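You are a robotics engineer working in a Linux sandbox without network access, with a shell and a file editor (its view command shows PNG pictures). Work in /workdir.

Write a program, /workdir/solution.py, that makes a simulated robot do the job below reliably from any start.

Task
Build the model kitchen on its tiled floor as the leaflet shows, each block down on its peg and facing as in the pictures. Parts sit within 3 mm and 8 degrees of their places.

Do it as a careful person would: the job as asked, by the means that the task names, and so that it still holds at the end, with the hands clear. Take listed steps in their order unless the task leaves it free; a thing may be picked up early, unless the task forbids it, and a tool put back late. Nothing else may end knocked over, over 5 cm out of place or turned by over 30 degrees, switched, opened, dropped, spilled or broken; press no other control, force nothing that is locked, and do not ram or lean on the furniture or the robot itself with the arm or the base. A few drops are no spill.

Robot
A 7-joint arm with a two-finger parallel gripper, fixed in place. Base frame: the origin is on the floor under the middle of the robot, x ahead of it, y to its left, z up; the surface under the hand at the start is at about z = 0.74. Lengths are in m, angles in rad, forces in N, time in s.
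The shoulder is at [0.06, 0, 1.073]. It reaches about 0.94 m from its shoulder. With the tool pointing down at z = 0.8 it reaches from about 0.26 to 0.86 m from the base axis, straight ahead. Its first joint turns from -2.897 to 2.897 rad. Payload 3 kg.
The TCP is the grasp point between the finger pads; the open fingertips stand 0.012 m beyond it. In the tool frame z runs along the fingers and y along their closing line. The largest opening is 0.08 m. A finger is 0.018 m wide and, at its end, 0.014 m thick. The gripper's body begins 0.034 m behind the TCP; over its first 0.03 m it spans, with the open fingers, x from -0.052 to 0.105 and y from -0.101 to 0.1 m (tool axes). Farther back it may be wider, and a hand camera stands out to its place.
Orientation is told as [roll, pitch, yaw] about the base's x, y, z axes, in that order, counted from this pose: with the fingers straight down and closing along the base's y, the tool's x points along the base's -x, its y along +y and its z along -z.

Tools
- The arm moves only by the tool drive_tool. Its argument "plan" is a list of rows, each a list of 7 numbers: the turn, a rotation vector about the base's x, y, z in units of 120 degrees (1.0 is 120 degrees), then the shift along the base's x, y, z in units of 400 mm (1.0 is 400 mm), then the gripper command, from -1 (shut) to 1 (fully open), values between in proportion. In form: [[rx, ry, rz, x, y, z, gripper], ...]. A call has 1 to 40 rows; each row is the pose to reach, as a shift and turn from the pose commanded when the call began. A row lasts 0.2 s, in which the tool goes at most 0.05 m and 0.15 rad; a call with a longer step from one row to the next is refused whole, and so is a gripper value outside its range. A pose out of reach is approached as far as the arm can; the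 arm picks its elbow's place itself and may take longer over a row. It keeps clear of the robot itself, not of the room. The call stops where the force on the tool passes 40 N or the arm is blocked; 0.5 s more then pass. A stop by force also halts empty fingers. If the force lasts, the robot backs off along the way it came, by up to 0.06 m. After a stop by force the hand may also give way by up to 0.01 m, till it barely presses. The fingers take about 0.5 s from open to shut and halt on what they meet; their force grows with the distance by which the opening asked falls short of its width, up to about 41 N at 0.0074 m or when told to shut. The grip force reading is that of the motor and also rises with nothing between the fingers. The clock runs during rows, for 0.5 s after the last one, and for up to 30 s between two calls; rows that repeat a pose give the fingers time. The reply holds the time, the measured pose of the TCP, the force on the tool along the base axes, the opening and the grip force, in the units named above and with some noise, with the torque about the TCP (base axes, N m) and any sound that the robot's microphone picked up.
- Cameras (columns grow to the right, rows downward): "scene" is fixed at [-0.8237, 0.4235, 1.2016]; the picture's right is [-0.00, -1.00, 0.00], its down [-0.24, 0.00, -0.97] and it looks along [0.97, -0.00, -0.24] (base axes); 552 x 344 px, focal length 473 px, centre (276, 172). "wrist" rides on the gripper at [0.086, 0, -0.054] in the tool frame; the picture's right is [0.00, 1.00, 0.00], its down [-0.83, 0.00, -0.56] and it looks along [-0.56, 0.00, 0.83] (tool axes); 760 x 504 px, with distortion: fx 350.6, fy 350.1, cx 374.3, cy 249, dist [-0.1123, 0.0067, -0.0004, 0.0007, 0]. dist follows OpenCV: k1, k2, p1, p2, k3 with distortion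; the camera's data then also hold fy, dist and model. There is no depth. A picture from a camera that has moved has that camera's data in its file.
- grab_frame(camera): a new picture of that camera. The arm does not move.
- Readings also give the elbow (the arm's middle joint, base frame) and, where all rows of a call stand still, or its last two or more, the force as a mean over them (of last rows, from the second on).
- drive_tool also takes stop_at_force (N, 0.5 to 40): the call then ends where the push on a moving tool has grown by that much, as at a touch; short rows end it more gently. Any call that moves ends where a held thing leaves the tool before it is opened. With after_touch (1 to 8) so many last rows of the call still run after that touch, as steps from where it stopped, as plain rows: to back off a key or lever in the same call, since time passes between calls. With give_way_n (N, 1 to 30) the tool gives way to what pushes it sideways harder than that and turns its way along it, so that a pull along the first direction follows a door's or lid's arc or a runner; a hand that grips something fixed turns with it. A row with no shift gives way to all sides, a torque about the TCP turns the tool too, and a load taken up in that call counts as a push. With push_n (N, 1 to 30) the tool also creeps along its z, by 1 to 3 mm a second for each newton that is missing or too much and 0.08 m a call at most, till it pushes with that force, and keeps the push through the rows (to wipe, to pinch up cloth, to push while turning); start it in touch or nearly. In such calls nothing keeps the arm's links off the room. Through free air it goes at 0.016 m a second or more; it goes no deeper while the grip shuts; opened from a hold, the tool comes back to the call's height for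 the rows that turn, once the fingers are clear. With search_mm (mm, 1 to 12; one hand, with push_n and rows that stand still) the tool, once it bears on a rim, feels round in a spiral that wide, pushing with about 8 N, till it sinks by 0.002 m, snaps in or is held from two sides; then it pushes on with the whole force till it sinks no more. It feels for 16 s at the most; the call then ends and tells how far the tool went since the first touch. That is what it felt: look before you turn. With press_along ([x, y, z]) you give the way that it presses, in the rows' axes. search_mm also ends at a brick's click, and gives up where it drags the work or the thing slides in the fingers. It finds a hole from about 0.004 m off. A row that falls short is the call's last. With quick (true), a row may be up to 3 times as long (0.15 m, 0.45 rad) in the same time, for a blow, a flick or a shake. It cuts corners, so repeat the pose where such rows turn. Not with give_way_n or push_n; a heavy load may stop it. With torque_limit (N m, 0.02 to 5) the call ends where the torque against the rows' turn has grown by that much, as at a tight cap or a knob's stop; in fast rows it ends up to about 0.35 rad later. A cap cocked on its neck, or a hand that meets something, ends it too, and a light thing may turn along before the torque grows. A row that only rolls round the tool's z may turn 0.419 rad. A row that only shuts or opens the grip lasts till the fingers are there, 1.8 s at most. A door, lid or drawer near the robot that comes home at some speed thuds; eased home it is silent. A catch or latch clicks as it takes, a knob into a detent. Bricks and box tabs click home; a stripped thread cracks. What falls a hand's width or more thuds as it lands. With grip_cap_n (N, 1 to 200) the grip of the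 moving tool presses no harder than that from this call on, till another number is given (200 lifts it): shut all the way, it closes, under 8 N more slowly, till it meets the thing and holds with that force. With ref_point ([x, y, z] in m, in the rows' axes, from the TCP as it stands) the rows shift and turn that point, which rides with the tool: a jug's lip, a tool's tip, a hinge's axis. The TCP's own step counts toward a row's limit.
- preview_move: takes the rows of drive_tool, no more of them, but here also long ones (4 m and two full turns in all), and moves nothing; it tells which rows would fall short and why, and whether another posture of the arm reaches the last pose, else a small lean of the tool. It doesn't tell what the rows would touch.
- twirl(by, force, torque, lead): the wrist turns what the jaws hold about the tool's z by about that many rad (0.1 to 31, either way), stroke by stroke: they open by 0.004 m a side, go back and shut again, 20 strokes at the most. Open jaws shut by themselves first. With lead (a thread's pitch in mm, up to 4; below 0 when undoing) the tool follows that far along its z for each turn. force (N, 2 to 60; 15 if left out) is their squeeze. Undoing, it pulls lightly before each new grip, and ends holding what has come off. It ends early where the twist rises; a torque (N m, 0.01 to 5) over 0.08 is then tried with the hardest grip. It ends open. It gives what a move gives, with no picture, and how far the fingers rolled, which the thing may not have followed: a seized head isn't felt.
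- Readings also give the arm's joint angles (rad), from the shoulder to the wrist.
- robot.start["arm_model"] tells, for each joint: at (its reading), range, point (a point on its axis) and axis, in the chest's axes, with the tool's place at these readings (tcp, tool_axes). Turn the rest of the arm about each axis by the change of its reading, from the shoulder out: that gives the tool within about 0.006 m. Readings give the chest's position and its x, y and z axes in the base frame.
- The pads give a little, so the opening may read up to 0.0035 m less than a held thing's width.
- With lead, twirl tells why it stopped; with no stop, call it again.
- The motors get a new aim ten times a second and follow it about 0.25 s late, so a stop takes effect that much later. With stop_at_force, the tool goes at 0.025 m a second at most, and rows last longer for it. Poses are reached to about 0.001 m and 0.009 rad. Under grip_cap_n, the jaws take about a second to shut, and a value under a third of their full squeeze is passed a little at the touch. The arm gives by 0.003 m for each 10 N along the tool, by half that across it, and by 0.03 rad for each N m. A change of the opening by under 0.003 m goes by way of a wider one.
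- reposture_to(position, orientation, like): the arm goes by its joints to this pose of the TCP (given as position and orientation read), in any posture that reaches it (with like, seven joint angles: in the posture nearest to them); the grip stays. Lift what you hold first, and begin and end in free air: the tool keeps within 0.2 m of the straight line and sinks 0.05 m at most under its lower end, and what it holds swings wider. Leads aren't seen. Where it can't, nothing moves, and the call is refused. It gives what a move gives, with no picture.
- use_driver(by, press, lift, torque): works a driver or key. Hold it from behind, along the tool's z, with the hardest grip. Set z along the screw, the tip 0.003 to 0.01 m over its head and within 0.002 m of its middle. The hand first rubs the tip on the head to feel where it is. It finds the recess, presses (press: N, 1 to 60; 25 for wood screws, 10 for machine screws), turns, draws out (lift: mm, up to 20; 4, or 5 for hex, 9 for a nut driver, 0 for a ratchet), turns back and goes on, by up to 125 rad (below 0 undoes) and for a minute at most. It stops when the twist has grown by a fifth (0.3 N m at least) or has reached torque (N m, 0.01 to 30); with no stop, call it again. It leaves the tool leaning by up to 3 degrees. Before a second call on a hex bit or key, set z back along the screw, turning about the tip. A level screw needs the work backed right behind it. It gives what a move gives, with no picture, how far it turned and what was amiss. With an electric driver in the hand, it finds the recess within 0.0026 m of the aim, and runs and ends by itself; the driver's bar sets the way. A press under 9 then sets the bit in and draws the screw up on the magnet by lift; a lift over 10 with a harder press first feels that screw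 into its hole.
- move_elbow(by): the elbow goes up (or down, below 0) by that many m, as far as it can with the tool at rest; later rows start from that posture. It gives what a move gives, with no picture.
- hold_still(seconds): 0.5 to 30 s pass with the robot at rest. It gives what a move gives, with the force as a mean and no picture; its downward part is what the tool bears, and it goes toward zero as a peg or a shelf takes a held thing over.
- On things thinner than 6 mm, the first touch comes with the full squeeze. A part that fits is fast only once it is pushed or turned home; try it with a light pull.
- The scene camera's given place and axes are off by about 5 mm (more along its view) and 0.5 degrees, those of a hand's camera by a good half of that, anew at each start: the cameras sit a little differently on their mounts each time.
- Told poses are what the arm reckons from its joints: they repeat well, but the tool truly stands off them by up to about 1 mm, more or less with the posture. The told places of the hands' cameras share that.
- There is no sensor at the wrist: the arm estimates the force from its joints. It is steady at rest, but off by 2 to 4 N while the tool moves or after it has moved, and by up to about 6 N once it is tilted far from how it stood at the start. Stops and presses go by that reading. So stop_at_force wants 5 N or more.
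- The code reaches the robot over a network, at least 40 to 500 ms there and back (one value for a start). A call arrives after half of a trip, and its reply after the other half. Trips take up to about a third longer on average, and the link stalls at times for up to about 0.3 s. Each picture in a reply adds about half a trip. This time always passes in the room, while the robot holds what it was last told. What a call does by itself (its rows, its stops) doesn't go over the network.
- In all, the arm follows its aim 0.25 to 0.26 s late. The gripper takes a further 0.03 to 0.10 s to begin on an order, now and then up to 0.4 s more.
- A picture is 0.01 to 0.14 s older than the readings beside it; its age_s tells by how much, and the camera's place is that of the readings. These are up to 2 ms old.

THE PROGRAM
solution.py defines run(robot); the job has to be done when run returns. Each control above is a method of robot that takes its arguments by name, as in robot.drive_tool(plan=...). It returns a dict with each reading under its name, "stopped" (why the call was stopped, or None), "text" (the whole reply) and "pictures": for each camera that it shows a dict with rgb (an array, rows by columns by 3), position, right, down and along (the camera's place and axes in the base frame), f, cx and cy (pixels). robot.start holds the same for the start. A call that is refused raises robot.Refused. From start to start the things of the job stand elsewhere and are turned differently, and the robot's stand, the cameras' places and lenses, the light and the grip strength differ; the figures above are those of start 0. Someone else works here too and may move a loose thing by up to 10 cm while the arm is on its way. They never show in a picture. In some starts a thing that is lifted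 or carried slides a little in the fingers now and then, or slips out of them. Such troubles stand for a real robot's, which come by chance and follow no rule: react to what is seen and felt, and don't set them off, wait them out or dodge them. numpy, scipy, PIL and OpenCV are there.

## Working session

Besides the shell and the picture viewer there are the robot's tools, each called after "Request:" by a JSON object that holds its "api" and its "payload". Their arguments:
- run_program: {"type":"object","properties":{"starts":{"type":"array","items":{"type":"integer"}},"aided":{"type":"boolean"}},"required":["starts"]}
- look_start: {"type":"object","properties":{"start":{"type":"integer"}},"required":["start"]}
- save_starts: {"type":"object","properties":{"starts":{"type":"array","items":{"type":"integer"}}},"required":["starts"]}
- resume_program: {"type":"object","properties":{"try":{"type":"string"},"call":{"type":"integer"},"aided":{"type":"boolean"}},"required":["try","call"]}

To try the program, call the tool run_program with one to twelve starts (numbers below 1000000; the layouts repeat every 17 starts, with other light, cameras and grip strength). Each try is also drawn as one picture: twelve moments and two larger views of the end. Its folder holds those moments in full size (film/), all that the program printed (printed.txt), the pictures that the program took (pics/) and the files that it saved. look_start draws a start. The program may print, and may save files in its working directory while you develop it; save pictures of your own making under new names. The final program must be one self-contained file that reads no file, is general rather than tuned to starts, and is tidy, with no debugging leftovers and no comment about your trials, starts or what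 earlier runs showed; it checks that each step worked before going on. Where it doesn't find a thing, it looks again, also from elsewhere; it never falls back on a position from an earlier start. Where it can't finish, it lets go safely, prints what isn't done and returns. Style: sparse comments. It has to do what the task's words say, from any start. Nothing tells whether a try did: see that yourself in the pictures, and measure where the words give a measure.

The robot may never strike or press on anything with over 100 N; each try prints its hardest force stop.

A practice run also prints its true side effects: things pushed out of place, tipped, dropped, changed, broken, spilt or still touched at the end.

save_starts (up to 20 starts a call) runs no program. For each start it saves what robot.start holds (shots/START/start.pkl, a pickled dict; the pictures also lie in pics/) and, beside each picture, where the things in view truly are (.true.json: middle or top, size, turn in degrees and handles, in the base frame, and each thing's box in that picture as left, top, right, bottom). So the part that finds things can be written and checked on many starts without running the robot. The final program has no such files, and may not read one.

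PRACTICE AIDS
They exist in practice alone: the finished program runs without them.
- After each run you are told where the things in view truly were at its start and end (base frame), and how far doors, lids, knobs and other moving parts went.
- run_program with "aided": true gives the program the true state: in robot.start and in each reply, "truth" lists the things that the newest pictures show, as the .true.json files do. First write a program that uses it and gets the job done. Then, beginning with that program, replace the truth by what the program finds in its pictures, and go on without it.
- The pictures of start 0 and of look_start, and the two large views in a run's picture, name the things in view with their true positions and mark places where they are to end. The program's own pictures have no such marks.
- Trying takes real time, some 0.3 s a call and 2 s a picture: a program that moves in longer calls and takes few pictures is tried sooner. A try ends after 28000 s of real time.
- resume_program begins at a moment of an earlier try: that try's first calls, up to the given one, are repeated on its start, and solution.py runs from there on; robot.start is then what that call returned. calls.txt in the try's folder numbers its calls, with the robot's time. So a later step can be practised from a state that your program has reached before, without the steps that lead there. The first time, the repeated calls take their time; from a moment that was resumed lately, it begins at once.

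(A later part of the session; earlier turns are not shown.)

```bash
cd /workdir; cat src/30_find.py
```

```text
# ---------------------------------------------------------------- finding blocks

class Part:
    """A block. `ways` lists the turns of its frame that fit its shape, each with its log odds against the present one."""

    def __init__(self, kind, T):
        self.kind, self.T, self.slot = kind, T, None
        self.ways = [(0.0, Q) for Q in pose(kind.turns(0.004))]
        self.views, self.inspected, self.inspections, self.moves, self.skew = [], False, 0, 0, 0.0

    @property
    def rivals(self):
        """The other ways round that are not yet ruled out."""
        return [Q for odds, Q in self.ways if odds > -9 and min(angle_between(Q, same) for same in self.kind.likenesses) > 1]

    @property
    def centre(self):
        return self.T[:3, 3]

    @property
    def boxes(self):
        return self.kind.boxes.moved(self.T)


def solids(parts):
    return join(part.boxes for part in parts)


def nearest_views(views, point, count):
    """The pictures that show the point from nearest by."""
    showing = [view for view in views if view.shows(view.project(point + 0.006 * CORNERS)).all()]
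    return sorted(showing, key=lambda view: np.linalg.norm(view.eye - point))[:count]


def colour_match(tints, colour, upward=1.0):
    """How like a colour the tints are; faces that look sideways are darker and take on the ground's hue."""
    aside = 1 - upward
    spread = np.float32([*(0.03 + 0.1 * np.abs(colour[:2]) + 0.02 * (colour[2] < -0.4) + 0.08 * aside), 0.3 + 0.1 * aside])
    return np.exp(-0.5 * np.square((tints - colour + np.float32([0, 0.05, 0.55]) * aside) / spread).sum(-1))


def face_points(half, axis, sign, steps):
    return np.roll(grid(steps, steps, [sign]).reshape(-1, 3), axis + 1, 1) * half


def resting_turns(kind, tilts):
    """The ways in which a block's body may lie, or lean by these angles."""
    shapes = {tuple(np.abs(R) @ kind.half): R for R in QUARTER_TURNS}
    result = []
    for (half, R), tilt in itertools.product(shapes.items(), tilts):
        if tilt == 0 and half[0] < half[1] or half[2] > 3 * min(half) and kind.half[2] < half[2]:
            continue
        lean = turn([0, tilt, 0]) @ R
        span = 2 * math.pi if tilt else math.pi / (2 if half[0] == half[1] else 1)
        radius = np.linalg.norm((CORNERS * kind.half @ lean.T)[:, :2], axis=1).max()
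        result.append(turn_z(np.linspace(0, span, math.ceil(span / min(0.3, 0.007 / radius)), endpoint=False)) @ lean)
    return np.concatenate(result)


class Search:
    """Looks for blocks in a part of the bench, by the colour of their upper faces and by their edges."""

    CELL = np.array([0.004, 0.004, 0.006])

    def __init__(self, bench, views, low, high):
        self.bench, self.views, self.origin = bench, views, np.r_[low, -0.003]
        self.cells = grid(*(np.arange(*span) for span in zip(self.origin, np.r_[high, 0.175], self.CELL)))
        points = apply(bench.frame, self.cells)
        self.taken = np.stack([share(views, points[:, :, k], [THING]) > 0.5 for k in range(points.shape[2])], 2)
        self.taken &= ndimage.binary_dilation(self.taken[:, :, :4].any(2), iterations=12)[..., None]
        self.taken[self.taken] = ~bench.occluders().contain(points[self.taken])
        self.points = points[self.taken]

    def leave_out(self, parts):
        """Gathers the tints of the taken cells, but for those that known blocks account for."""
        self.others, self.tints = self.bench.occluders() + solids(parts), []
        for view in self.views:
            uv = view.project(self.points)
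            shown = view.lookup(view.free * ~view.silhouette(solids(parts)), uv) > 0
            self.tints.append((np.flatnonzero(shown), view.lookup(view.tints, uv[shown])))

    def colour_volume(self, colour):
        match, seen = np.zeros(len(self.points), np.float32), np.full(len(self.points), 0.8, np.float32)
        for shown, tints in self.tints:
            match[shown] += colour_match(tints, colour)
            seen[shown] += 1
        volume = np.zeros(self.taken.shape, np.float32)
        volume[self.taken] = match / seen
        return volume

    def seeds(self, kind, tilts, count=5000):
        """Poses on the ground whose upper faces have the block's colour, unlike what is round them."""
        bench, size, volume = self.bench, np.array(self.taken.shape), self.colour_volume(kind.colour)
        i, j = np.nonzero(ndimage.maximum_filter(volume.max(2), 5 + int(0.02 * max(tilts) / self.CELL[0])) > 0.25)
        places = apply(bench.frame, self.cells[i, j, 0])
        usable = ~bench.trays.contain(places) & bench.table.grown((0.005, 0.005, 1)).contain(places)
        i, j, places = i[usable], j[usable], places[usable]
        ground, found = bench.level(places), []

        def match(cells, offsets):
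            at = np.clip(np.rint(cells[:, None] + offsets / self.CELL).astype(int), 0, size - 1)
            return volume[at[..., 0], at[..., 1], at[..., 2]].mean(1)

        for R in resting_turns(kind, tilts):
            axis = np.abs(R[2]).argmax()
            face = face_points(1.0, axis, np.sign(R[2, axis]), (-1, 0, 1))
            spread = face * (np.arange(3) != axis)
            height = ground + np.abs(R[2]) @ kind.half
            cells = np.column_stack([i, j, (height - bench.frame[2, 3] - self.origin[2]) / self.CELL[2]])
            inner = match(cells, (face - 0.3 * spread) * kind.half @ R.T)
            good = np.flatnonzero(inner > 0.15)
            score = inner[good] - 0.7 * match(cells[good], (face * kind.half + 0.008 * spread)[spread.any(1)] @ R.T)
            best = np.argsort(-score)[:count // 10]
            found.append((score[best], pose(bench.frame[:3, :3] @ R, np.column_stack([places[good[best], :2], height[good[best]]]))))
        scores, poses = (np.concatenate(column) for column in zip(*found))
        best = np.argsort(-scores)[:count]
        return poses[best], np.maximum(scores[best], 0.02)

    def candidates(self, kind, tilts, count):
        poses, scores = self.seeds(kind, tilts)
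        regions = np.rint(poses[:, :3, 3] / 0.05)
        for region in np.unique(regions, axis=0):
            inside = (regions == region).all(1)
            views = nearest_views(self.views, poses[inside, :3, 3].mean(0), 5)
            scores[inside] = scores[inside] ** 0.3 * rough_score(kind.half, views, poses[inside])
        extents = np.einsum("nij,j,nkj->nik", poses[:, :3, :3], kind.half, poses[:, :3, :3])
        for _ in range(count):
            if not (scores > 0.1).any():
                return
            k = scores.argmax()
            alike = np.abs(extents - extents[k]).max((1, 2)) < 0.1 * kind.half.max()
            scores[alike & (np.linalg.norm(poses[:, :3, 3] - poses[k, :3, 3], axis=1) < 0.012)] = 0
            views = nearest_views(self.views, poses[k, :3, 3], 5)
            spread = 0.004, min(0.15, 0.006 / kind.half.max())
            T = climb(functools.partial(rough_score, kind.half, views), kind.half, poses[k:k + 1], spread, tries=70)[0][0]
            part = Part(kind, fit(kind.plain, T, views, self.others, (5, 3, 2, 2)))
            rating = rate(part, self.views, self.others)
            scores[kind.body.moved(part.T).contain(poses[:, :3, 3])] *= 0.85 if rating < 0.65 else 0.6
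            yield rating, part

    def find(self, kinds, known):
        """Finds as many as it can of the kinds (which may repeat): first the plain cases, then the hard ones."""
        found, kinds = [], list(kinds)
        for tilts, least in (((0,), 0.66), ((0,), 0.6), ((0, 0.3, 0.6, 0.9), 0.5)):
            if kinds:
                self.leave_out(known + found)
            pool = [pair for kind in dict.fromkeys(kinds) for pair in self.candidates(kind, tilts, 8 + 4 * kinds.count(kind))]
            for rating, part in sorted(pool, key=lambda pair: -pair[0] - 2 * pair[1].kind.half.sum()):
                others = self.bench.occluders() + solids(known + found)
                if rating > least - 0.12 and part.kind in kinds and self.rests(part, others) and rate(part, self.views, others) > least:
                    found.append(part)
                    kinds.remove(part.kind)
        return found

    def rests(self, part, others):
        """Whether a block may be where it seems to be: not in the ground or in another one, nor in the air."""
        corners = part.kind.body.moved(part.T).corners()
        gap = part.kind.body.clearance(part.T[None], others)[0]
        if np.abs(part.T[2, :3]).max() > 0.997:
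            grounded = corners[:, 2].min() < self.bench.level(part.centre[None], 0.004)[0] + 0.006
        else:
            grounded = (corners[:, 2] - self.bench.level(corners, 0.008)).min() < 0.007
        return (grounded or gap < 0.002) and gap > -0.005 and (corners[:, 2] - self.bench.level(corners, -0.008)).min() > -0.006


def rate(part, views, others):
    """How well the pictures bear out a block: the share of its edges that is found, less if its colour is wrong."""
    kind, views = part.kind, nearest_views(views, part.centre, 6)
    match = total = 1e-6
    for axis, sign, view in itertools.product(range(3), (-1, 1), views):
        normal = sign * part.T[:3, axis]
        weight = unit(view.eye - part.centre - normal * kind.half[axis]) @ normal / kind.half[axis]
        if weight > 0:
            points = apply(part.T, face_points(kind.half, axis, sign, np.linspace(-0.8, 0.8, 4)))
            uv = view.project(points)
            uv = uv[view.shows(uv) & ~others.hide(view.eye, points)]
            match += weight * colour_match(view.lookup(view.tints, uv), kind.colour, float(normal[2])).sum()
            total += weight * len(uv)
    edges, amount = agreement(kind.plain, part.T, views, others)
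    return edges * min(1.0, amount / len(kind.plain.points) * 1.5) * min(1.0, match / total / 0.35) ** 0.5 + 0.1 * (match / total - 0.5)


def leftovers(bench, views, parts, low, high, size):
    """Spots, best first, where something of about this size stands that no known thing accounts for."""
    cell = 0.003
    points = apply(bench.frame, grid(*(np.arange(a, b, cell) for a, b in zip(low, high)), [0.0])[:, :, 0])
    points[..., 2] = bench.level(points.reshape(-1, 3)).reshape(points.shape[:2]) + 0.011
    known = (solids(parts) + bench.backdrop()).grown(0.003)
    cover = np.array([view.lookup(view.cover * ~view.silhouette(known), view.project(points)) for view in views])
    taken = (cover == THING).sum(0) / ((cover != HIDDEN).sum(0) + 1.0)
    contrast = ndimage.uniform_filter(taken, round(size / cell)) - ndimage.uniform_filter(taken, round(4 * size / cell) + 1)
    peaks = (contrast == ndimage.maximum_filter(contrast, 15)) & (contrast > 0.3)
    spots = points[peaks][np.argsort(-contrast[peaks])]
    return spots[bench.table.grown(UP).contain(spots) & ~known.grown(0.004).contain(spots)] if len(spots) else spots


def find_small(kind, spot, bench, views, parts):
    """Fits a small block to the silhouettes and edges round a spot. Returns how well it fits, and the block."""
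    cell, views, others = 0.00125, nearest_views(views, spot, 7), bench.occluders() + solids(parts)
    origin = spot - (0.06, 0.06, 0.03)
    points = origin + grid(np.arange(96), np.arange(96), np.arange(56)).reshape(-1, 3) * cell
    taken, shown = np.zeros((2, len(points)))
    for view in views:
        cover = view.lookup(view.cover * ~view.silhouette(bench.backdrop() + solids(parts)), view.project(points))
        cover[bench.mat.hide(view.eye, points) & ~bench.mat.contain(points)] = HIDDEN
        taken, shown = taken + (cover == THING), shown + (cover != HIDDEN)
    volume = ndimage.gaussian_filter((taken / (shown + 0.3)).reshape(96, 96, 56) ** 1.5, 0.7)
    samples, weights = kind.probes

    def score(poses):
        at = np.clip(np.rint((apply(poses, samples) - origin) / cell).astype(int), 0, np.array(volume.shape) - 1)
        corners = apply(poses, kind.boxes.corners())
        gap = (corners[..., 2] - bench.level(corners.reshape(-1, 3), -0.002).reshape(len(poses), -1)).min(1)
        return volume[at[..., 0], at[..., 1], at[..., 2]] @ weights - 25 * np.abs(gap) + 0.05 * poses[:, 2, 2]

    places = spot + grid(*[np.arange(-0.015, 0.016, 0.003)] * 2, [0.0]).reshape(-1, 3)
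    seeds = []
    for R in (turn_z(np.arange(6) * math.pi / 12)[:, None] @ QUARTER_TURNS).reshape(-1, 3, 3):
        places[:, 2] = bench.level(places) - (kind.boxes.corners() @ R[2]).min()
        seeds.append(pose(R, places[score(pose(R, places)).argmax()]))
    seeds = np.array(seeds)[np.argsort(-score(np.array(seeds)))]
    seeds = np.concatenate([seeds[seeds[:, 2, 2] > 0.5][:8], seeds[seeds[:, 2, 2] < 0.5][:12]])
    poses, scores = climb(score, kind.half, seeds, (0.002, 0.15), rounds=9, tries=60)
    chosen = np.r_[np.argsort(-scores[:8])[:5], 8 + np.argsort(-scores[8:])[:6]]
    refined = [fit(kind.outline, T, views, others, (6, 4, 3, 2, 2), np.repeat([0.003, 0.15], 3)) for T in poses[chosen]]
    ratings = score(np.array(refined)) + [agreement(kind.outline, T, views, others)[0] for T in refined]
    return ratings.max(), Part(kind, refined[ratings.argmax()])


def refind_small(part, bench, views, parts):
    """A small block's pose by its edges in close pictures, and their agreement."""
    outline, others = part.kind.outline, bench.occluders() + solids(parts)
    guesses = [find_small(part.kind, part.centre, bench, views, parts)[1].T]
    guesses += [pose(R @ T[:3, :3], T[:3, 3]) for T in (part.T, guesses[0]) for R in turn_z(np.arange(12) * math.pi / 6)]
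    fits = [fit(outline, T, views, others, (8, 5, 3, 2, 2), np.repeat([0.003, 0.2], 3)) for T in guesses]
    T = max(fits, key=lambda T: support(outline, T, views, others))
    return T, agreement(outline, T, views, others)[0]


def orient(part, views, others, close):
    """Weighs the ways in which a block may lie against further pictures, and turns its frame the likeliest way."""
    kind, fits, options = part.kind, {}, []
    for odds, Q in part.ways:
        shape = tuple(np.abs(Q[:3, :3]) @ kind.half)
        if shape not in fits:
            T = fit(kind.plain, part.T @ Q, part.views or views[:6], others, (6, 4, 3, 2), SNUG)
            fits[shape] = np.array([T] + [fit(kind.plain, T, [view], others, (3, 2), TIGHT) for view in views]) @ Q.T
        T, *seen = fits[shape] @ Q
        marks = sum(pattern.evidence(S, view, others.grown(0.002)) for pattern in kind.patterns for S, view in zip(seen, views))
        edges = [support(kind.outline, S, [view], others) for S, view in zip(seen[:6], views)]
        odds += 2500 * min(kind.extras.clearance(T[None], others, 0.0)[0] + 0.0015, 0) * close
        options.append((odds + (marks + 25 * sum(edges) if close else 0.6 * marks + 5 * sum(edges) + 3 * T[2, 2]), Q, T))
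    best, turned, part.T = max(options, key=lambda option: option[0])
    part.ways = [(odds - best, turned.T @ Q) for odds, Q, _ in options]


def laid_flat(kind, T, bench):
    """The pose that a block takes if it tips onto its lowest face."""
    axis = np.abs(T[2, :3]).argmax()
    up = T[:3, axis] * np.sign(T[2, axis])
    R = turn(unit(np.cross(up, UP)) * math.acos(min(1.0, up[2]))) @ T[:3, :3]
    foot = T[:3, 3] - up * kind.half[axis]
    return pose(R, (*foot[:2], bench.level(foot[None])[0] + kind.half[axis]))


def refit(part, views, others, bench):
    """Fits a block's pose afresh, flat on the ground unless the pictures say otherwise. Returns it and their agreement."""
    outline, reaches = part.kind.outline, (10, 7, 5, 3, 2)
    free = fit(outline, part.T, views, others, reaches, SNUG)
    flat = fit(outline, laid_flat(part.kind, free, bench), views, others, reaches, SNUG * SLIDING)
    flat = fit(outline, flat, views, others, (2,), TIGHT * (1, 1, 0.3, 0.1, 0.1, 1))
    shares = [agreement(outline, T, views, others)[0] for T in (free, flat)]
    return (flat, shares[1]) if shares[1] > shares[0] - 0.06 else (free, shares[0])


class Scene:
    """What is known of the bench and the blocks on it. `unknown` is the space in which unseen blocks may stand."""

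    def __init__(self):
        self.bench, self.unknown, self.parts, self.slots = None, Boxes(), [], leaflet_steps()

    def place(self, slot):
        return self.bench.floor @ slot.T

    def loose(self):
        return [part for part in self.parts if part.slot is None]

    def built(self):
        return [part for part in self.parts if part.slot is not None]

    def open_slots(self):
        return [slot for slot in self.slots if all(part.slot is not slot for part in self.parts)]

    def missing(self):
        return list((collections.Counter(slot.kind for slot in self.slots) - collections.Counter(part.kind for part in self.parts)).elements())

    def others(self, part=None):
        return solids(other for other in self.parts if other is not part)

    def obstacles(self, without=None):
        return self.unknown + self.others(without) + (self.bench.fixtures() if self.bench else Boxes())

    def occluders(self, without=None):
        return self.bench.occluders() + self.others(without)

    def kitchen(self, before=None):
        """The blocks as they will stand when it is that slot's turn."""
        return join(slot.kind.boxes.moved(self.place(slot)) for slot in self.slots[:self.slots.index(before) if before else None])
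```

```bash
cd /workdir; cat src/35_chain.py src/40_arm.py
```

```text
# ---------------------------------------------------------------- the arm

TOOL_DOWN = np.diag([-1.0, 1.0, -1.0])
WIDEST = 0.08
TIP = 0.0123
BODY = Boxes.spanning([(-23, 23, -101, 101, -62, -34), (-32, 32, -104, 104, -108, -62), (-52, -23, -17, 17, -81, -43),
                       (30, 75, -6, 6, -97, -68), (73, 110, -14, 14, -83, -46), (-45, 45, -86, 104, -146, -108),
                       (-48, 48, -48, 48, -290, -146)])


def fingers(opening, travel=0.0):
    w = opening / 2 / MM
    return Boxes.spanning([(-x, x, s * (w + a), s * (w + b + travel / MM), z0, z1) for s in (-1, 1) for x, a, b, z0, z1 in
                           ((9, 0, 14.5, -6, TIP / MM), (10, 4, 21, -14, -5), (11, 9, 27, -34, -14))])


def hand(opening):
    return BODY + fingers(opening)


def reading_pose(reply):
    return pose(Rotation.from_euler("xyz", reply["orientation"]).as_matrix() @ TOOL_DOWN, reply["position"])


class Chain:
    """The arm's kinematics, for many poses at once."""

    def __init__(self, start):
        model, chest = start["arm_model"], pose(np.transpose(start["chest axes"]), start["chest position"])
        self.at, self.range = np.array(model["at"]), np.array(model["range"])
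        self.range[3, 0] = 0.66
        self.points, self.axes = apply(chest, model["point"]), np.array(model["axis"]) @ chest[:3, :3].T
        self.tool = reading_pose(start)
        self.shoulder = self.points[1]

    def forward(self, q):
        R, p, points, axes = np.eye(3), np.zeros((len(q), 3)), [], []
        for point, axis, angle in zip(self.points, self.axes, (q - self.at).T):
            points.append(p + R @ point)
            axes.append(np.broadcast_to(R @ axis, p.shape))
            K = np.cross(np.eye(3), axis)
            R = R @ (np.eye(3) + np.sin(angle)[:, None, None] * K + (1 - np.cos(angle))[:, None, None] * (K @ K))
            p = points[-1] - R @ point
        return pose(R, p) @ self.tool, np.stack(points, 1), np.stack(axes, 1)

    def bearing(self, T):
        offset = T[..., :3, 3] - self.shoulder
        return np.arctan2(offset[..., 1], offset[..., 0])

    def split(self, T):
        """An orientation as a turn about the vertical, within the wrist's range, and a lean after it."""
        z = T[..., :3, 2]
        lean = unit(np.cross(-UP, z)) * np.arccos(np.clip(-z[..., 2:], -1, 1))
        upright = turn(-lean) @ T[..., :3, :3] @ TOOL_DOWN
        middle = self.bearing(T) - self.range[6].mean()
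        return middle + wrap(np.arctan2(upright[..., 1, 0], upright[..., 0, 0]) - middle), lean

    def solve(self, T):
        """For each pose: how far the joints stay from their ends (below 0: out of reach), and the arm's points."""
        q = np.tile([0.0, 0.55, 0.0, 1.7, 0.0, 0.9, 0.0], (len(T), 1))
        q[:, 0] = self.bearing(T)
        q[:, 6] = q[:, 0] - self.split(T)[0]
        ease = np.array([1.0, 1.0, 0.25, 1.0, 0.6, 1.0, 1.0])
        for i in range(16):
            now, points, axes = self.forward(q)
            error = np.hstack([T[:, :3, 3] - now[:, :3, 3], 0.3 * turn_vector(T[:, :3, :3] @ np.swapaxes(now[:, :3, :3], 1, 2))])
            J = np.concatenate([np.cross(axes, now[:, None, :3, 3] - points), 0.3 * axes], 2)
            pull = -q * np.array([0, 0, 0.5, 0, 0.2, 0, 0]) * (i < 12)
            gram = np.swapaxes(J, 1, 2) @ (J * ease[:, None]) + np.eye(6) * (2e-3 if i < 4 else 5e-5)
            rest = error - (pull[:, None] @ J)[:, 0]
            q = q + np.clip(pull + ease * (J @ np.linalg.solve(gram, rest[..., None]))[..., 0], -0.4, 0.4)
            q[:, 3] = np.maximum(q[:, 3], 0.55)
        # Where the tool comes into line with the forearm the wrist turns over, unless it goes straight through.
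        wrist = np.maximum(q[:, 5] * np.cos(q[:, 4]), np.where((np.abs(q[:, 4]) < 0.6) & (q[:, 5] > -0.3), 0.045, -1))
        slack = np.minimum(np.minimum(q - self.range[:, 0], self.range[:, 1] - q).min(1), wrist)
        return np.where(np.linalg.norm(error, axis=1) < 0.002, slack, -1.0), points


def between(A, B, step, angle):
    """Poses from A (left out) straight to B."""
    shift, w = B[:3, 3] - A[:3, 3], turn_vector(B[:3, :3] @ A[:3, :3].T)
    n = max(1, math.ceil(max(np.linalg.norm(shift) / step, np.linalg.norm(w) / angle)))
    f = np.arange(1, n + 1)[:, None] / n
    return pose(turn(f * w) @ A[:3, :3], A[:3, 3] + f * shift)


def upper_hull(values):
    x = np.arange(len(values))
    for i, j in itertools.combinations(x, 2):
        values = np.where((x > i) & (x < j), np.maximum(values, np.interp(x, (i, j), values[[i, j]])), values)
    return values


class Arm:
    """Moves the tool in the frame in which the hand's camera is told, which differs a little from the readings'."""

    def __init__(self, robot):
        self.robot, self.chain = robot, Chain(robot.start)
        self.grip, self.load = WIDEST, Boxes()
        self.offset, self.mount, self.grey = np.zeros(3), np.eye(4), None
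        self.read(robot.start)
        self.camera = inverse(self.T) @ View(robot.start["pictures"]["wrist"]).told

    def read(self, reply):
        self.T = shifted(reading_pose(reply), self.offset)
        self.width, self.stopped, self.joints = reply["width"], reply["stopped"], np.array(reply["joint angles"])

    def rows(self, poses):
        turns = turn_vector(poses[:, :3, :3] @ self.T[:3, :3].T) / math.radians(120)
        grip = np.full(len(poses), np.clip(2 * self.grip / WIDEST - 1, -1, 1))
        return np.column_stack([turns, (poses[:, :3, 3] - self.T[:3, 3]) / 0.4, grip]).tolist()

    def follow(self, path, step=0.04, **options):
        """Goes straight from pose to pose; False if the arm was stopped on the way or fell short."""
        path = [self.T] + list(path)
        todo = np.concatenate([between(A, B, step, min(0.12, 4 * step)) for A, B in zip(path, path[1:])])
        while len(todo):
            turned = np.linalg.norm(turn_vector(todo[:40, :3, :3] @ self.T[:3, :3].T), axis=1) > 2.8
            n = int(np.argmax(turned)) if turned.any() else len(turned)
            self.read(self.robot.drive_tool(plan=self.rows(todo[:n]), **options))
            short = np.linalg.norm(self.T[:3, 3] - todo[n - 1, :3, 3]) > 0.008 or angle_between(self.T, todo[n - 1]) > 0.028
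            if self.stopped or short:
                return False
            todo = todo[n:]
        return True

    def set_grip(self, opening, **options):
        self.grip = opening
        self.read(self.robot.drive_tool(plan=self.rows(self.T[None]), **options))

    def creep(self, target, step):
        """Goes slowly to a pose; False if something is in the way."""
        return any(self.follow([target], step, stop_at_force=8) or distance(self.T, target) < 0.0012 for _ in range(2))

    def touch(self, depth):
        """Goes down until the tool meets something; True if it did."""
        self.follow([shifted(self.T, -depth * UP)], 0.0015, stop_at_force=7)
        return bool(self.stopped)

    def settle(self, target, point):
        """Corrects the tool's pose until a point that rides on it is where it should be."""
        for _ in range(3):
            error = apply(target, point) - apply(self.T, point)
            if np.linalg.norm(error[:2]) > 0.0004:
                self.follow([shifted(self.T, error)] * 2)

    def feel_for_hole(self):
        self.read(self.robot.drive_tool(plan=self.rows(np.array([self.T] * 3)), push_n=9, search_mm=4, press_along=[0, 0, -1]))

    def shape(self):
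        return hand(self.width) + self.load

    def straighten(self):
        """Brings the arm back to the posture that the plans assume: the elbow up and the wrist not turned over."""
        points = self.chain.forward(self.joints[None])[1][0] - self.chain.shoulder
        if abs(unit(np.cross(points[5], UP)) @ points[3]) > 0.05:
            self.read(self.robot.move_elbow(by=0.3))
        if abs(self.joints[2]) > 1.9 or self.joints[3] < 0.5 or abs(self.joints[4]) > 1.9 or self.joints[5] < -0.35:
            for _ in range(25):
                if self.T[2, 3] < self.chain.shoulder[2] + 0.03:
                    self.follow([shifted(self.T, 0.06 * UP)])
            bearing = float(self.chain.bearing(self.T))
            place = self.chain.shoulder + (0.5 * math.cos(bearing), 0.5 * math.sin(bearing), 0.08)
            self.read(self.robot.reposture_to(position=place.tolist(), orientation=[0, 0, bearing], like=[bearing, 0, 0, 1.8, 0, 1.3, 0]))

    def travel(self, target, obstacles, opening):
        """Goes clear of the obstacles to a pose; False if there is no way or the arm did not get there."""
        self.straighten()
        shape = self.shape() if len(self.load) else hand(min(opening, self.width)) + fingers(max(opening, self.width))
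        path = self.route(self.T, target, shape, obstacles)
        if path is None:
            return False
        self.grip = opening
        return self.follow(path[np.r_[0, :len(path) - 1, -2, -1, -1]])

    def look(self):
        blind = fingers(self.width).moved(inverse(self.camera))
        view = View(self.robot.grab_frame(camera="wrist")["pictures"]["wrist"], self.mount, blind, self.grey)
        view.reading = shifted(self.T, -self.offset)
        return view

    def adopt(self, views, mount, grey):
        """Takes over a calibration, and finds the offset of the readings from the same views."""
        A = np.vstack([np.hstack([view.reading[:3, :3], np.eye(3)[:, :2]]) for view in views])
        x = np.linalg.lstsq(A, np.concatenate([view.told[:3, 3] - view.reading[:3, 3] for view in views]), rcond=None)[0]
        R = Rotation.from_matrix([view.reading[:3, :3].T @ view.told[:3, :3] for view in views]).mean().as_matrix()
        self.T = shifted(self.T, np.r_[x[3:], 0] - self.offset)
        self.camera, self.offset, self.mount, self.grey = pose(R, x[:3]), np.r_[x[3:], 0], mount, grey
        for view in views:
            view.grey = grey

    def aimed(self, eyes, targets, bearings):
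        """Tool poses that put the camera at the eyes, with the targets in the middle of its picture."""
        along = unit(targets - eyes)
        right = np.stack([-np.sin(bearings), np.cos(bearings), 0 * bearings], -1)
        right = unit(right - along * (along * right).sum(-1, keepdims=True))
        return pose(np.stack([right, np.cross(along, right), along], -1), eyes) @ inverse(self.camera)

    def room(self, poses, obstacles):
        """For each pose: the joints' slack, and how far the wrist and forearm stay from the obstacles."""
        slack, points = self.chain.solve(poses)
        if not len(obstacles):
            return slack, np.ones(len(poses))
        spots = np.stack([points[:, 5] + f * (points[:, 3] - points[:, 5]) for f in (0, 0.25, 0.5)], 1)
        beyond = np.maximum(np.abs(obstacles.local(spots.reshape(-1, 3))) - obstacles.halves[:, None], 0)
        return slack, np.linalg.norm(beyond, axis=2).min(0).reshape(-1, 3).min(1) - 0.08

    def arc(self, A, B):
        """Poses from A to B, turning the way that the wrist allows."""
        (yaw0, lean0), (yaw1, lean1) = self.chain.split(A), self.chain.split(B)
        turning = abs(yaw1 - yaw0) + np.linalg.norm(lean1 - lean0)
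        f = np.linspace(0, 1, 2 + int(max(np.linalg.norm(B[:3, 3] - A[:3, 3]) / 0.03, turning / 0.115)))[:, None]
        R = turn(lean0 + f * (lean1 - lean0)) @ turn_z(yaw0 + f[:, 0] * (yaw1 - yaw0)) @ TOOL_DOWN
        return pose(R, A[:3, 3] + f * (B[:3, 3] - A[:3, 3]))

    def route(self, A, B, shape, obstacles, margin=0.014):
        """The lowest clear way from A to B for a shape that rides on the tool, or None."""
        line = self.arc(A, B)
        lifts = np.r_[0:0.06:0.01, 0.06:0.4:0.02]
        lifted = shifted(line[:, None], lifts[:, None] * UP)
        gaps = shape.clearance(lifted.reshape(-1, 4, 4), obstacles, margin).reshape(len(line), -1)
        near_end = np.linalg.norm(line[:, None, :3, 3] - line[[0, -1], :3, 3], axis=2) / 0.05
        near_end = near_end + np.linalg.norm(line[:, None, :2, 0] - line[[0, -1], :2, 0], axis=2) / 0.5
        wanted = np.minimum(margin, (gaps[[0, -1], 0] + near_end * margin).min(1))
        blocked = gaps < wanted[:, None] - 0.002
        heights = np.where(blocked, lifts + np.gradient(lifts), 0).max(1)
        heights = upper_hull(line[:, 2, 3] + ndimage.maximum_filter1d(heights, 3)) - line[:, 2, 3]
        for end in (0, -1):
            if gaps[end, lifts <= heights[end]].min() < min(gaps[end, 0], 0.003) - 0.002:
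                return None
        inward = unit((self.chain.shoulder - line[:, :3, 3]) * (1, 1, 0)) * np.sin(np.linspace(0, math.pi, len(line)))[:, None]
        for rise, pull in ((0, 0), (0.05, 0), (0.1, 0), (0.05, 0.06), (0.1, -0.06), (0.12, 0.12), (0.2, 0), (0.2, -0.12)):
            path = shifted(line, (heights + rise)[:, None] * UP + pull * inward)
            slack, gap = self.room(path, obstacles)
            clear = not pull or (shape.clearance(path, obstacles, margin) >= wanted - 0.002).all()
            if clear and slack.min() >= min(0.05, *slack[[0, -1]]) - 0.004 > -0.03 and gap.min() > min(0, *gap[[0, -1]]) - 0.005:
                return np.concatenate([path, B[None]])
        return None
```

```bash
cd /workdir; cat src/45_plan.py
```

```text
# ---------------------------------------------------------------- planning moves

GRASP = np.dtype([("pose", float, (4, 4)), ("width", float), ("contact", float), ("makeshift", bool), ("by_peg", bool)])
PAD = grid(np.linspace(-8, 8, 9), [0.0], np.linspace(-5, 11.3, 12)).reshape(-1, 3) * MM
STAND_OFF, FINGER_TRAVEL = 0.06, 0.003
OPEN_GROUND = Boxes(pose(p=(0, 0, -0.1)), (1, 1, 0.1))

Move = collections.namedtuple("Move", "cost part grasp goal slot")


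def grasps_on(box, rest, axes, margin, easings):
    """For each way to turn the hand: poses on one box of a block, their width and the share of a pad that touches."""
    half = box.halves[0]
    for axis, angle, flip in itertools.product(axes, np.radians(np.arange(0, 360, 15)), (1, -1)):
        y, width = flip * np.eye(3)[axis], 2 * half[axis]
        z = turn(y * angle) @ np.roll(y, 1)
        R = np.column_stack([np.cross(y, z), y, z])
        extent = np.abs(R.T) @ half
        sideways = np.linspace(-extent[0], extent[0], 2 * int(np.clip(extent[0] / 0.004, 4, 12)) + 1)
        poses = pose(R, grid(sideways, [0.0], np.arange(-extent[2] - 0.012, extent[2], 0.0005))[:, 0] @ R.T)
        flat, far = poses.reshape(-1, 4, 4), np.flatnonzero(np.abs(z) > 0.1)
        short = (apply(flat, [(-0.009, 0, TIP), (0.009, 0, TIP)]) * np.sign(z) <= half - margin).all(1)
        palm_free = BODY.clearance(box.poses[0] @ flat, box + rest, 0.006) >= 0.006
        chosen = np.zeros(poses.shape[:2], bool)
        for faces in (far, far[:1], far[1:]) if len(far) > 1 else (far,):
            deepest = np.cumprod((palm_free & short[:, faces].all(1)).reshape(chosen.shape), axis=1).sum(1) - 1
            for less in easings:
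                chosen[deepest >= less, deepest[deepest >= less] - less] = True
        poses = box.poses[0] @ poses[chosen]
        poses = poses[fingers(width, FINGER_TRAVEL).clearance(poses, rest) > margin / 3]
        if len(poses):
            yield poses, width, box.contain(apply(poses, PAD).reshape(-1, 3)).reshape(len(poses), -1).mean(1)


@functools.lru_cache(None)
def grasps_of(kind):
    """Tool poses in a block's frame: on its body, and makeshift ones on its pegs and other handles."""
    found, thin = [], kind.half.min() < 0.006
    for poses, width, contact in grasps_on(kind.body, kind.extras, np.flatnonzero(kind.half < 0.0365), 0.0016, (0, 3, 6) if thin else (0, 3, 12, 24)):
        found += [(T, width, share, False, False) for T, share in zip(poses, contact) if share > min(0.24, 12 * kind.half.max())]
    for boxes, axes, margin in ((kind.pegs, (0, 1), -1e-6), (kind.handles, (0,), 0.0016)):
        for box in (boxes[k:k + 1] for k in range(len(boxes))):
            for poses, width, contact in grasps_on(box, kind.body.grown(-1e-5), axes, margin, (0,)):
                k = np.argmax(contact - 3 * distance(poses @ pose(p=TIP * UP), box.poses[0]))
                found += [(poses[k], width, contact[k], True, margin < 0)] * bool(contact[k] > 0.025 and (margin > 0 or poses[k, 2, 2] < -0.7))
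    return np.rec.array(found, GRASP)


def stances(kind):
    """Upright, and the leans from which a block rights itself when it is let go."""
    leans = np.minimum(0.55 * np.arctan(kind.half[1::-1] / np.ptp(kind.boxes.corners()[:, 2]) * (3 if kind is TAP else 2)), 0.35)
    return [np.eye(3)] + [turn(sign * lean * axis) for lean, axis in zip(leans, np.eye(3)) for sign in (-1, 1) if lean > 0.14]


def skewed(T, skew):
    return pose(turn_z(skew) @ T[..., :3, :3], T[..., :3, 3])


def across(width, skew):
    """The opening that takes in a block of this width when the hand comes askew."""
    return width / math.cos(skew) + 0.018 * math.tan(abs(skew))


def crowding(tools, width, obstacles):
    """How tight it is for the hand to come to these poses, shut and lift; inf where it can't."""
    gaps = np.tile([0.015, 0.006], (len(tools), 1))
    free = np.ones(len(tools), bool)
    for back, lift in ((0, 0), (0.025, 0), (STAND_OFF, 0), (0, 0.025), (0, 0.05)):
        for k, (shape, least) in enumerate(((BODY, 0.003), (fingers(width, FINGER_TRAVEL), 0.0008))):
            if free.any():
                gaps[free, k] = np.minimum(gaps[free, k], shape.clearance(shifted(backed(tools[free], back), lift * UP), obstacles, 0.015))
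                free &= gaps[:, k] > least
    return np.where(free, (1 - gaps / (0.015, 0.006)) ** 2 @ (2.0, 0.6), np.inf)


def cheapest(costs, grasps, each):
    """The indices of the cheapest few grasps for every way that the hand may be turned."""
    order = np.argsort(costs)[:np.isfinite(costs).sum()]
    ways = np.rint(grasps.pose[order, :3, :3] * 50).reshape(-1, 9) @ np.sqrt(np.arange(2, 11)) + grasps.width[order]
    return np.array([i for way in np.unique(ways) for i in order[ways == way][:each]], int)


class Planner:
    def __init__(self, arm, scene):
        self.arm, self.scene, self.failures, self.safe = arm, scene, [], {}

    def strain(self, tools, obstacles):
        """How near to its limits the arm comes at these poses and just before them; inf where it doesn't reach."""
        slack, gap = self.arm.room(np.concatenate([tools, backed(tools, STAND_OFF), shifted(tools, 0.04 * UP)]), obstacles)
        slack, gap = slack.reshape(3, -1).min(0), gap.reshape(3, -1).min(0)
        cost = np.where((slack > 0.04) & (gap > 0), np.maximum(1 - slack / 0.3, 0) ** 2 + 3 * (slack < 0.06), np.inf)
        for T in self.failures:
            cost += 1.5 * ((distance(tools, T) < 0.02) & (np.abs(tools[:, :3, :3] - T[:3, :3]).max((1, 2)) < 0.15))
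        return cost

    def costs(self, kind, poses, grasps, obstacles, reach=True, skew=0.0):
        """For each pose of a block and each grasp: the cost of taking the block from there, or of leaving it there."""
        tools = skewed(poses[:, None] @ grasps.pose, skew)
        tilt = np.arccos(np.clip(-tools[..., 2, 2], -1, 1))
        lever = np.linalg.norm(tools[..., :2, 3] - poses[:, None, :2, 3], axis=2)
        cost = ((1 - grasps.contact) ** 2 + 0.8 * tilt ** 2 + 0.3 * (grasps.width > 0.065) + grasps.makeshift * (1 + 3 * tilt)
                + (5 + 4e5 * kind.half.prod()) * lever / np.sqrt(grasps.contact))
        cost[(tilt > 1.25) | grasps.by_peg & (poses[:, 2:3, 2] < 0.94)] = np.inf
        if skew:
            cost[(lever > 0.025) | (grasps.width > 0.055) | grasps.makeshift] = np.inf
        gaps = np.array([kind.boxes.clearance(shifted(poses, lift * UP), obstacles, 0.0) for lift in (0, 0.02, 0.05)])
        cost[gaps.min(0) < np.maximum(gaps[0], -0.004) - 0.004] = np.inf
        for width in np.unique(grasps.width):
            among = np.isfinite(cost) & (grasps.width == width)
            cost[among] += crowding(tools[among], across(width, skew), obstacles)
        among = np.isfinite(cost)
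        if reach and among.any():
            cost[among] += self.strain(tools[among], obstacles)
        return cost

    def slot_costs(self, slot, obstacles):
        """The poses that fill a slot, and the grasps' costs there; they are higher where the camera won't see the foot."""
        kind, grasps = slot.kind, grasps_of(slot.kind)
        goals = self.scene.place(slot) @ kind.likenesses
        costs = self.costs(kind, goals, grasps, obstacles)
        costs[:, grasps.makeshift & ((kind is not ISLAND) | (grasps.pose[:, 2, 2] > -0.99))] = np.inf
        rim = face_points(kind.half, 2, -1, np.linspace(-1, 1, 5))
        rim = apply(goals[0], rim + 0.001 * np.sign(rim) * (1, 1, -2) + 0.003 * UP)
        hiding = obstacles + kind.boxes.moved(goals[0])
        for goal, row in zip(goals, costs):
            chosen = cheapest(row, grasps, 8)
            seen = np.array([(~hiding.hide((goal @ grasps.pose[i] @ self.arm.camera)[:3, 3], rim)).sum() for i in chosen])
            row[np.setdiff1d(np.arange(len(row)), chosen)] += 1.0
            row[chosen] += np.maximum(1 - seen / 5, 0)
        return goals, costs

    def free_poses(self, part, R, obstacles, aims):
        """Poses on flat free ground, turned in many ways, for a block that is to lie as R has it."""
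        bench, kind = self.scene.bench, part.kind
        places = apply(bench.frame, grid(np.arange(-0.6, 0.6, 0.01), np.arange(-0.15, 0.25, 0.01), [0.0]).reshape(-1, 3))
        places = places[bench.table.grown((-0.075, -0.075, 1)).contain(places)]
        away = np.linalg.norm((places - self.arm.chain.shoulder)[:, :2], axis=1)
        places, awkward = places[np.abs(away - 0.55) < 0.24], 20 * np.maximum(np.abs(away - 0.55) - 0.07, 0)[np.abs(away - 0.55) < 0.24] ** 2
        half, ground, chosen = np.abs(R) @ kind.half, bench.level(places), []
        places[:, 2] = ground + half[2]
        raised = Boxes(pose(p=(0, 0, 0.02)), half + (0, 0, 0.018))
        standing = obstacles[~np.isin(obstacles.halves[:, 0], (FLOOR.halves[0, 0], WORK_MAT.halves[0, 0], bench.table.halves[0, 0]))]
        for yaw in heading(bench.floor) + np.arange(12) * math.pi / 6:
            poses = pose(turn_z(yaw), places)
            rim = apply(poses, face_points(half + 0.007, 2, 0, np.linspace(-1, 1, 4)))
            flat = (bench.level(rim.reshape(-1, 3)).reshape(len(poses), -1) == ground[:, None]).all(1)
            gap = np.full(len(poses), -1.0)
            gap[flat] = raised.clearance(poses[flat], standing, 0.07)
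            for aim, pull, count, apart in aims:
                cost = np.where(gap > 0.008, awkward - 12 * gap + pull * np.linalg.norm((places - aim)[:, :2], axis=1), np.inf)
                for _ in range(count):
                    k = cost.argmin()
                    if np.isfinite(cost[k]):
                        chosen.append(poses[k] @ pose(R))
                        cost[np.linalg.norm(places - places[k], axis=1) < apart] = np.inf
        return np.unique(np.reshape(chosen, (-1, 4, 4)), axis=0)

    def set_aside(self, part, grasps, taking, R, keep_clear, aims, further):
        """The best move to a free place; `further` gives the cost of going on from each of such places."""
        obstacles = self.scene.obstacles(part)
        poses = self.free_poses(part, R, obstacles + keep_clear, aims) if len(grasps) else []
        if not len(poses):
            return Move(np.inf, part, None, None, None)
        costs = taking + self.costs(part.kind, poses, grasps, obstacles) + distance(poses, part.T)[:, None] * (1.5 + 15 * grasps.by_peg)
        possible = np.isfinite(costs).any(1)
        if possible.any():
            costs[possible] += further(poses[possible])[:, None]
        i, j = np.unravel_index(costs.argmin(), costs.shape)
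        return Move(costs[i, j], part, grasps[j], poses[i], None)

    def takings(self, part):
        """The grasps' costs for taking a block. One that is out of reach is taken askew, and turns as the fingers shut."""
        obstacles = self.scene.obstacles(part)
        for part.skew in (0.0, 0.25, -0.25, 0.5, -0.5):
            costs = self.costs(part.kind, part.T[None], grasps_of(part.kind), obstacles, skew=part.skew)[0]
            if np.isfinite(costs).any() or not np.isfinite(self.costs(part.kind, part.T[None], grasps_of(part.kind), obstacles, False)).any():
                break
        return costs

    @functools.lru_cache(None)
    def standing(self, kind):
        """For each stance of a block, the grasps' costs for leaving it thus on open ground."""
        poses = np.array([pose(R, np.abs(R[2]) @ kind.half * UP) for R in stances(kind)])
        return self.costs(kind, poses, grasps_of(kind), OPEN_GROUND, False) + 2 * (poses[:, 2:3, 2] < 1)

    def staging(self, part, slot, taking, keep_clear=Boxes()):
        """The best move that stands a block up where it can be taken for its slot."""
        scene, kind, grasps = self.scene, part.kind, grasps_of(part.kind)
        goals, leaving = self.slot_costs(slot, scene.bench.fixtures() + scene.kitchen(slot))
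        last, later, due = cheapest(leaving.min(0), grasps, 2), scene.obstacles(part) + scene.kitchen(slot), not len(keep_clear)

        def further(poses):
            poses = np.array([laid_flat(kind, T, scene.bench) for T in poses])
            carrying = distance(poses, goals[0])[:, None] * (1.5 + 25 * due * grasps.by_peg[last])
            return (self.costs(kind, poses, grasps[last], later) + leaving.min(0)[last] + carrying).min(1, initial=np.inf)

        aims = [(part.centre, 1.5, 4, 0.09), (goals[0][:3, 3], 1.5, 2, 0.09)]
        if grasps.by_peg[taking.argmin()]:
            aims.append((part.centre, 20.0, 6, 0.03))
        if due and grasps.by_peg[last].any():
            aims.append((goals[0][:3, 3], 20.0, 8, 0.025))
        for R, standing in zip(stances(kind), self.standing(kind)):
            first = cheapest(taking + standing, grasps, 3)
            move = self.set_aside(part, grasps[first], taking[first], R, keep_clear + kind.body.moved(goals[0]), aims, further)
            if np.isfinite(move.cost):
                break
        return move

    def shifting(self, part, grasps, taking, keep_clear):
        """The best move to a place where a block lies so that it can be stood up, or at least nearer to that."""
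        kind, obstacles, moves = part.kind, self.scene.obstacles(part), []
        standing = self.standing(kind).min(0)
        for up in np.vstack([np.eye(3), -np.eye(3)]):
            R = next(Q for Q in QUARTER_TURNS if Q[2] @ up > 0.5)
            half, now = np.abs(R) @ kind.half, up @ part.T[2, :3]
            if up[2] > 0.5 or (half[2] < 3 * half.min() and kind not in (TAP, SCALE)) or now > 0.7:
                lying = self.costs(kind, pose(R, half * UP)[None], grasps_of(kind), OPEN_GROUND, False)[0]
                then = cheapest(lying + standing, grasps_of(kind), 1)

                def further(poses):
                    costs = self.costs(kind, poses, grasps_of(kind)[then], obstacles) + standing[then]
                    return costs.min(1, initial=12 - 3 * up[2]) + 3 * (up[2] < 0.5)

                moves.append(self.set_aside(part, grasps, taking, R, keep_clear, [(part.centre, 0.5, 6, 0.1)], further))
        return min(moves, key=lambda move: move.cost)

    def aside(self, part, keep_clear, depth=2):
        """A move that takes a block out of the way, or else one that frees it."""
        taking, grasps = self.takings(part), grasps_of(part.kind)
        if not np.isfinite(taking).any():
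            return self.freeing(part, part.T, depth - 1) if depth else None
        slot = [slot for slot in self.scene.open_slots() if slot.kind is part.kind][0]
        keep_clear = keep_clear + self.scene.kitchen().grown(0.03)
        move = self.staging(part, slot, taking, keep_clear)
        if not np.isfinite(move.cost):
            first = cheapest(taking, grasps, 4)
            move = self.shifting(part, grasps[first], taking[first], keep_clear + part.kind.body.moved(part.T).grown(0.02))
        return move if np.isfinite(move.cost) else None

    def freeing(self, part, T, depth=2):
        """A move of one of the loose blocks that keep the hand from this block at this pose."""
        scene, kind = self.scene, part.kind
        costs = self.costs(kind, T[None], grasps_of(kind), scene.bench.fixtures() + solids(scene.built()))[0]
        chosen = cheapest(costs, grasps_of(kind), 6)
        near = [other for other in scene.loose() if other is not part and distance(other.T, T) < 0.3]
        if not len(chosen) or not near:
            return None
        blocks = np.array([~np.isfinite(self.costs(kind, T[None], grasps_of(kind)[chosen], other.boxes, False)[0]) for other in near])
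        order = np.argsort(costs[chosen] + 3 * blocks.sum(0))
        for k in dict.fromkeys(k for column in blocks.T[order] for k in np.flatnonzero(column)):
            move = self.aside(near[k], kind.body.moved(T).grown(0.1), depth)
            if move:
                return move
        return None

    def towards(self, part, slot):
        """The next move that brings a block into its slot or nearer to that, or None."""
        grasps, taking = grasps_of(part.kind), self.takings(part)
        goals, leaving = self.slot_costs(slot, self.scene.obstacles(part))
        if not np.isfinite(leaving).any():
            return self.freeing(part, goals[0])
        if not np.isfinite(taking).any():
            return self.freeing(part, part.T)
        costs = taking + leaving + distance(part.T, goals[0]) * (1.5 + 25 * grasps.by_peg) + (np.inf if part.skew else 0)
        i, j = np.unravel_index(costs.argmin(), costs.shape)
        move = Move(costs[i, j], part, grasps[j], goals[i], slot)
        if move.cost > leaving.min() + 3 + 2 * part.moves:
            staged = self.staging(part, slot, taking)
            if staged.cost + 1 + 2 * part.moves < move.cost:
                move = staged
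        return move if np.isfinite(move.cost) else self.aside(part, Boxes())

    def endangered(self, part):
        """Whether the kitchen, as it grows, would keep the hand from this block."""
        scene = self.scene
        slot = [slot for slot in scene.open_slots() if slot.kind is part.kind][-1]
        if slot is scene.open_slots()[0]:
            return False
        now, later = (self.costs(part.kind, part.T[None], grasps_of(part.kind), scene.bench.fixtures() + kitchen).min()
                      for kitchen in (solids(scene.built()), scene.kitchen(slot)))
        return later > now + 2

    def rescue(self):
        """A move that takes an endangered block to a safe place, or None if there is no need."""
        for part in self.scene.loose():
            if part not in self.safe or distance(part.T, self.safe[part]) > 0.01:
                move = self.aside(part, part.boxes) if part.moves < 3 and self.endangered(part) else None
                if move:
                    return move
                self.safe[part] = part.T
        return None
```

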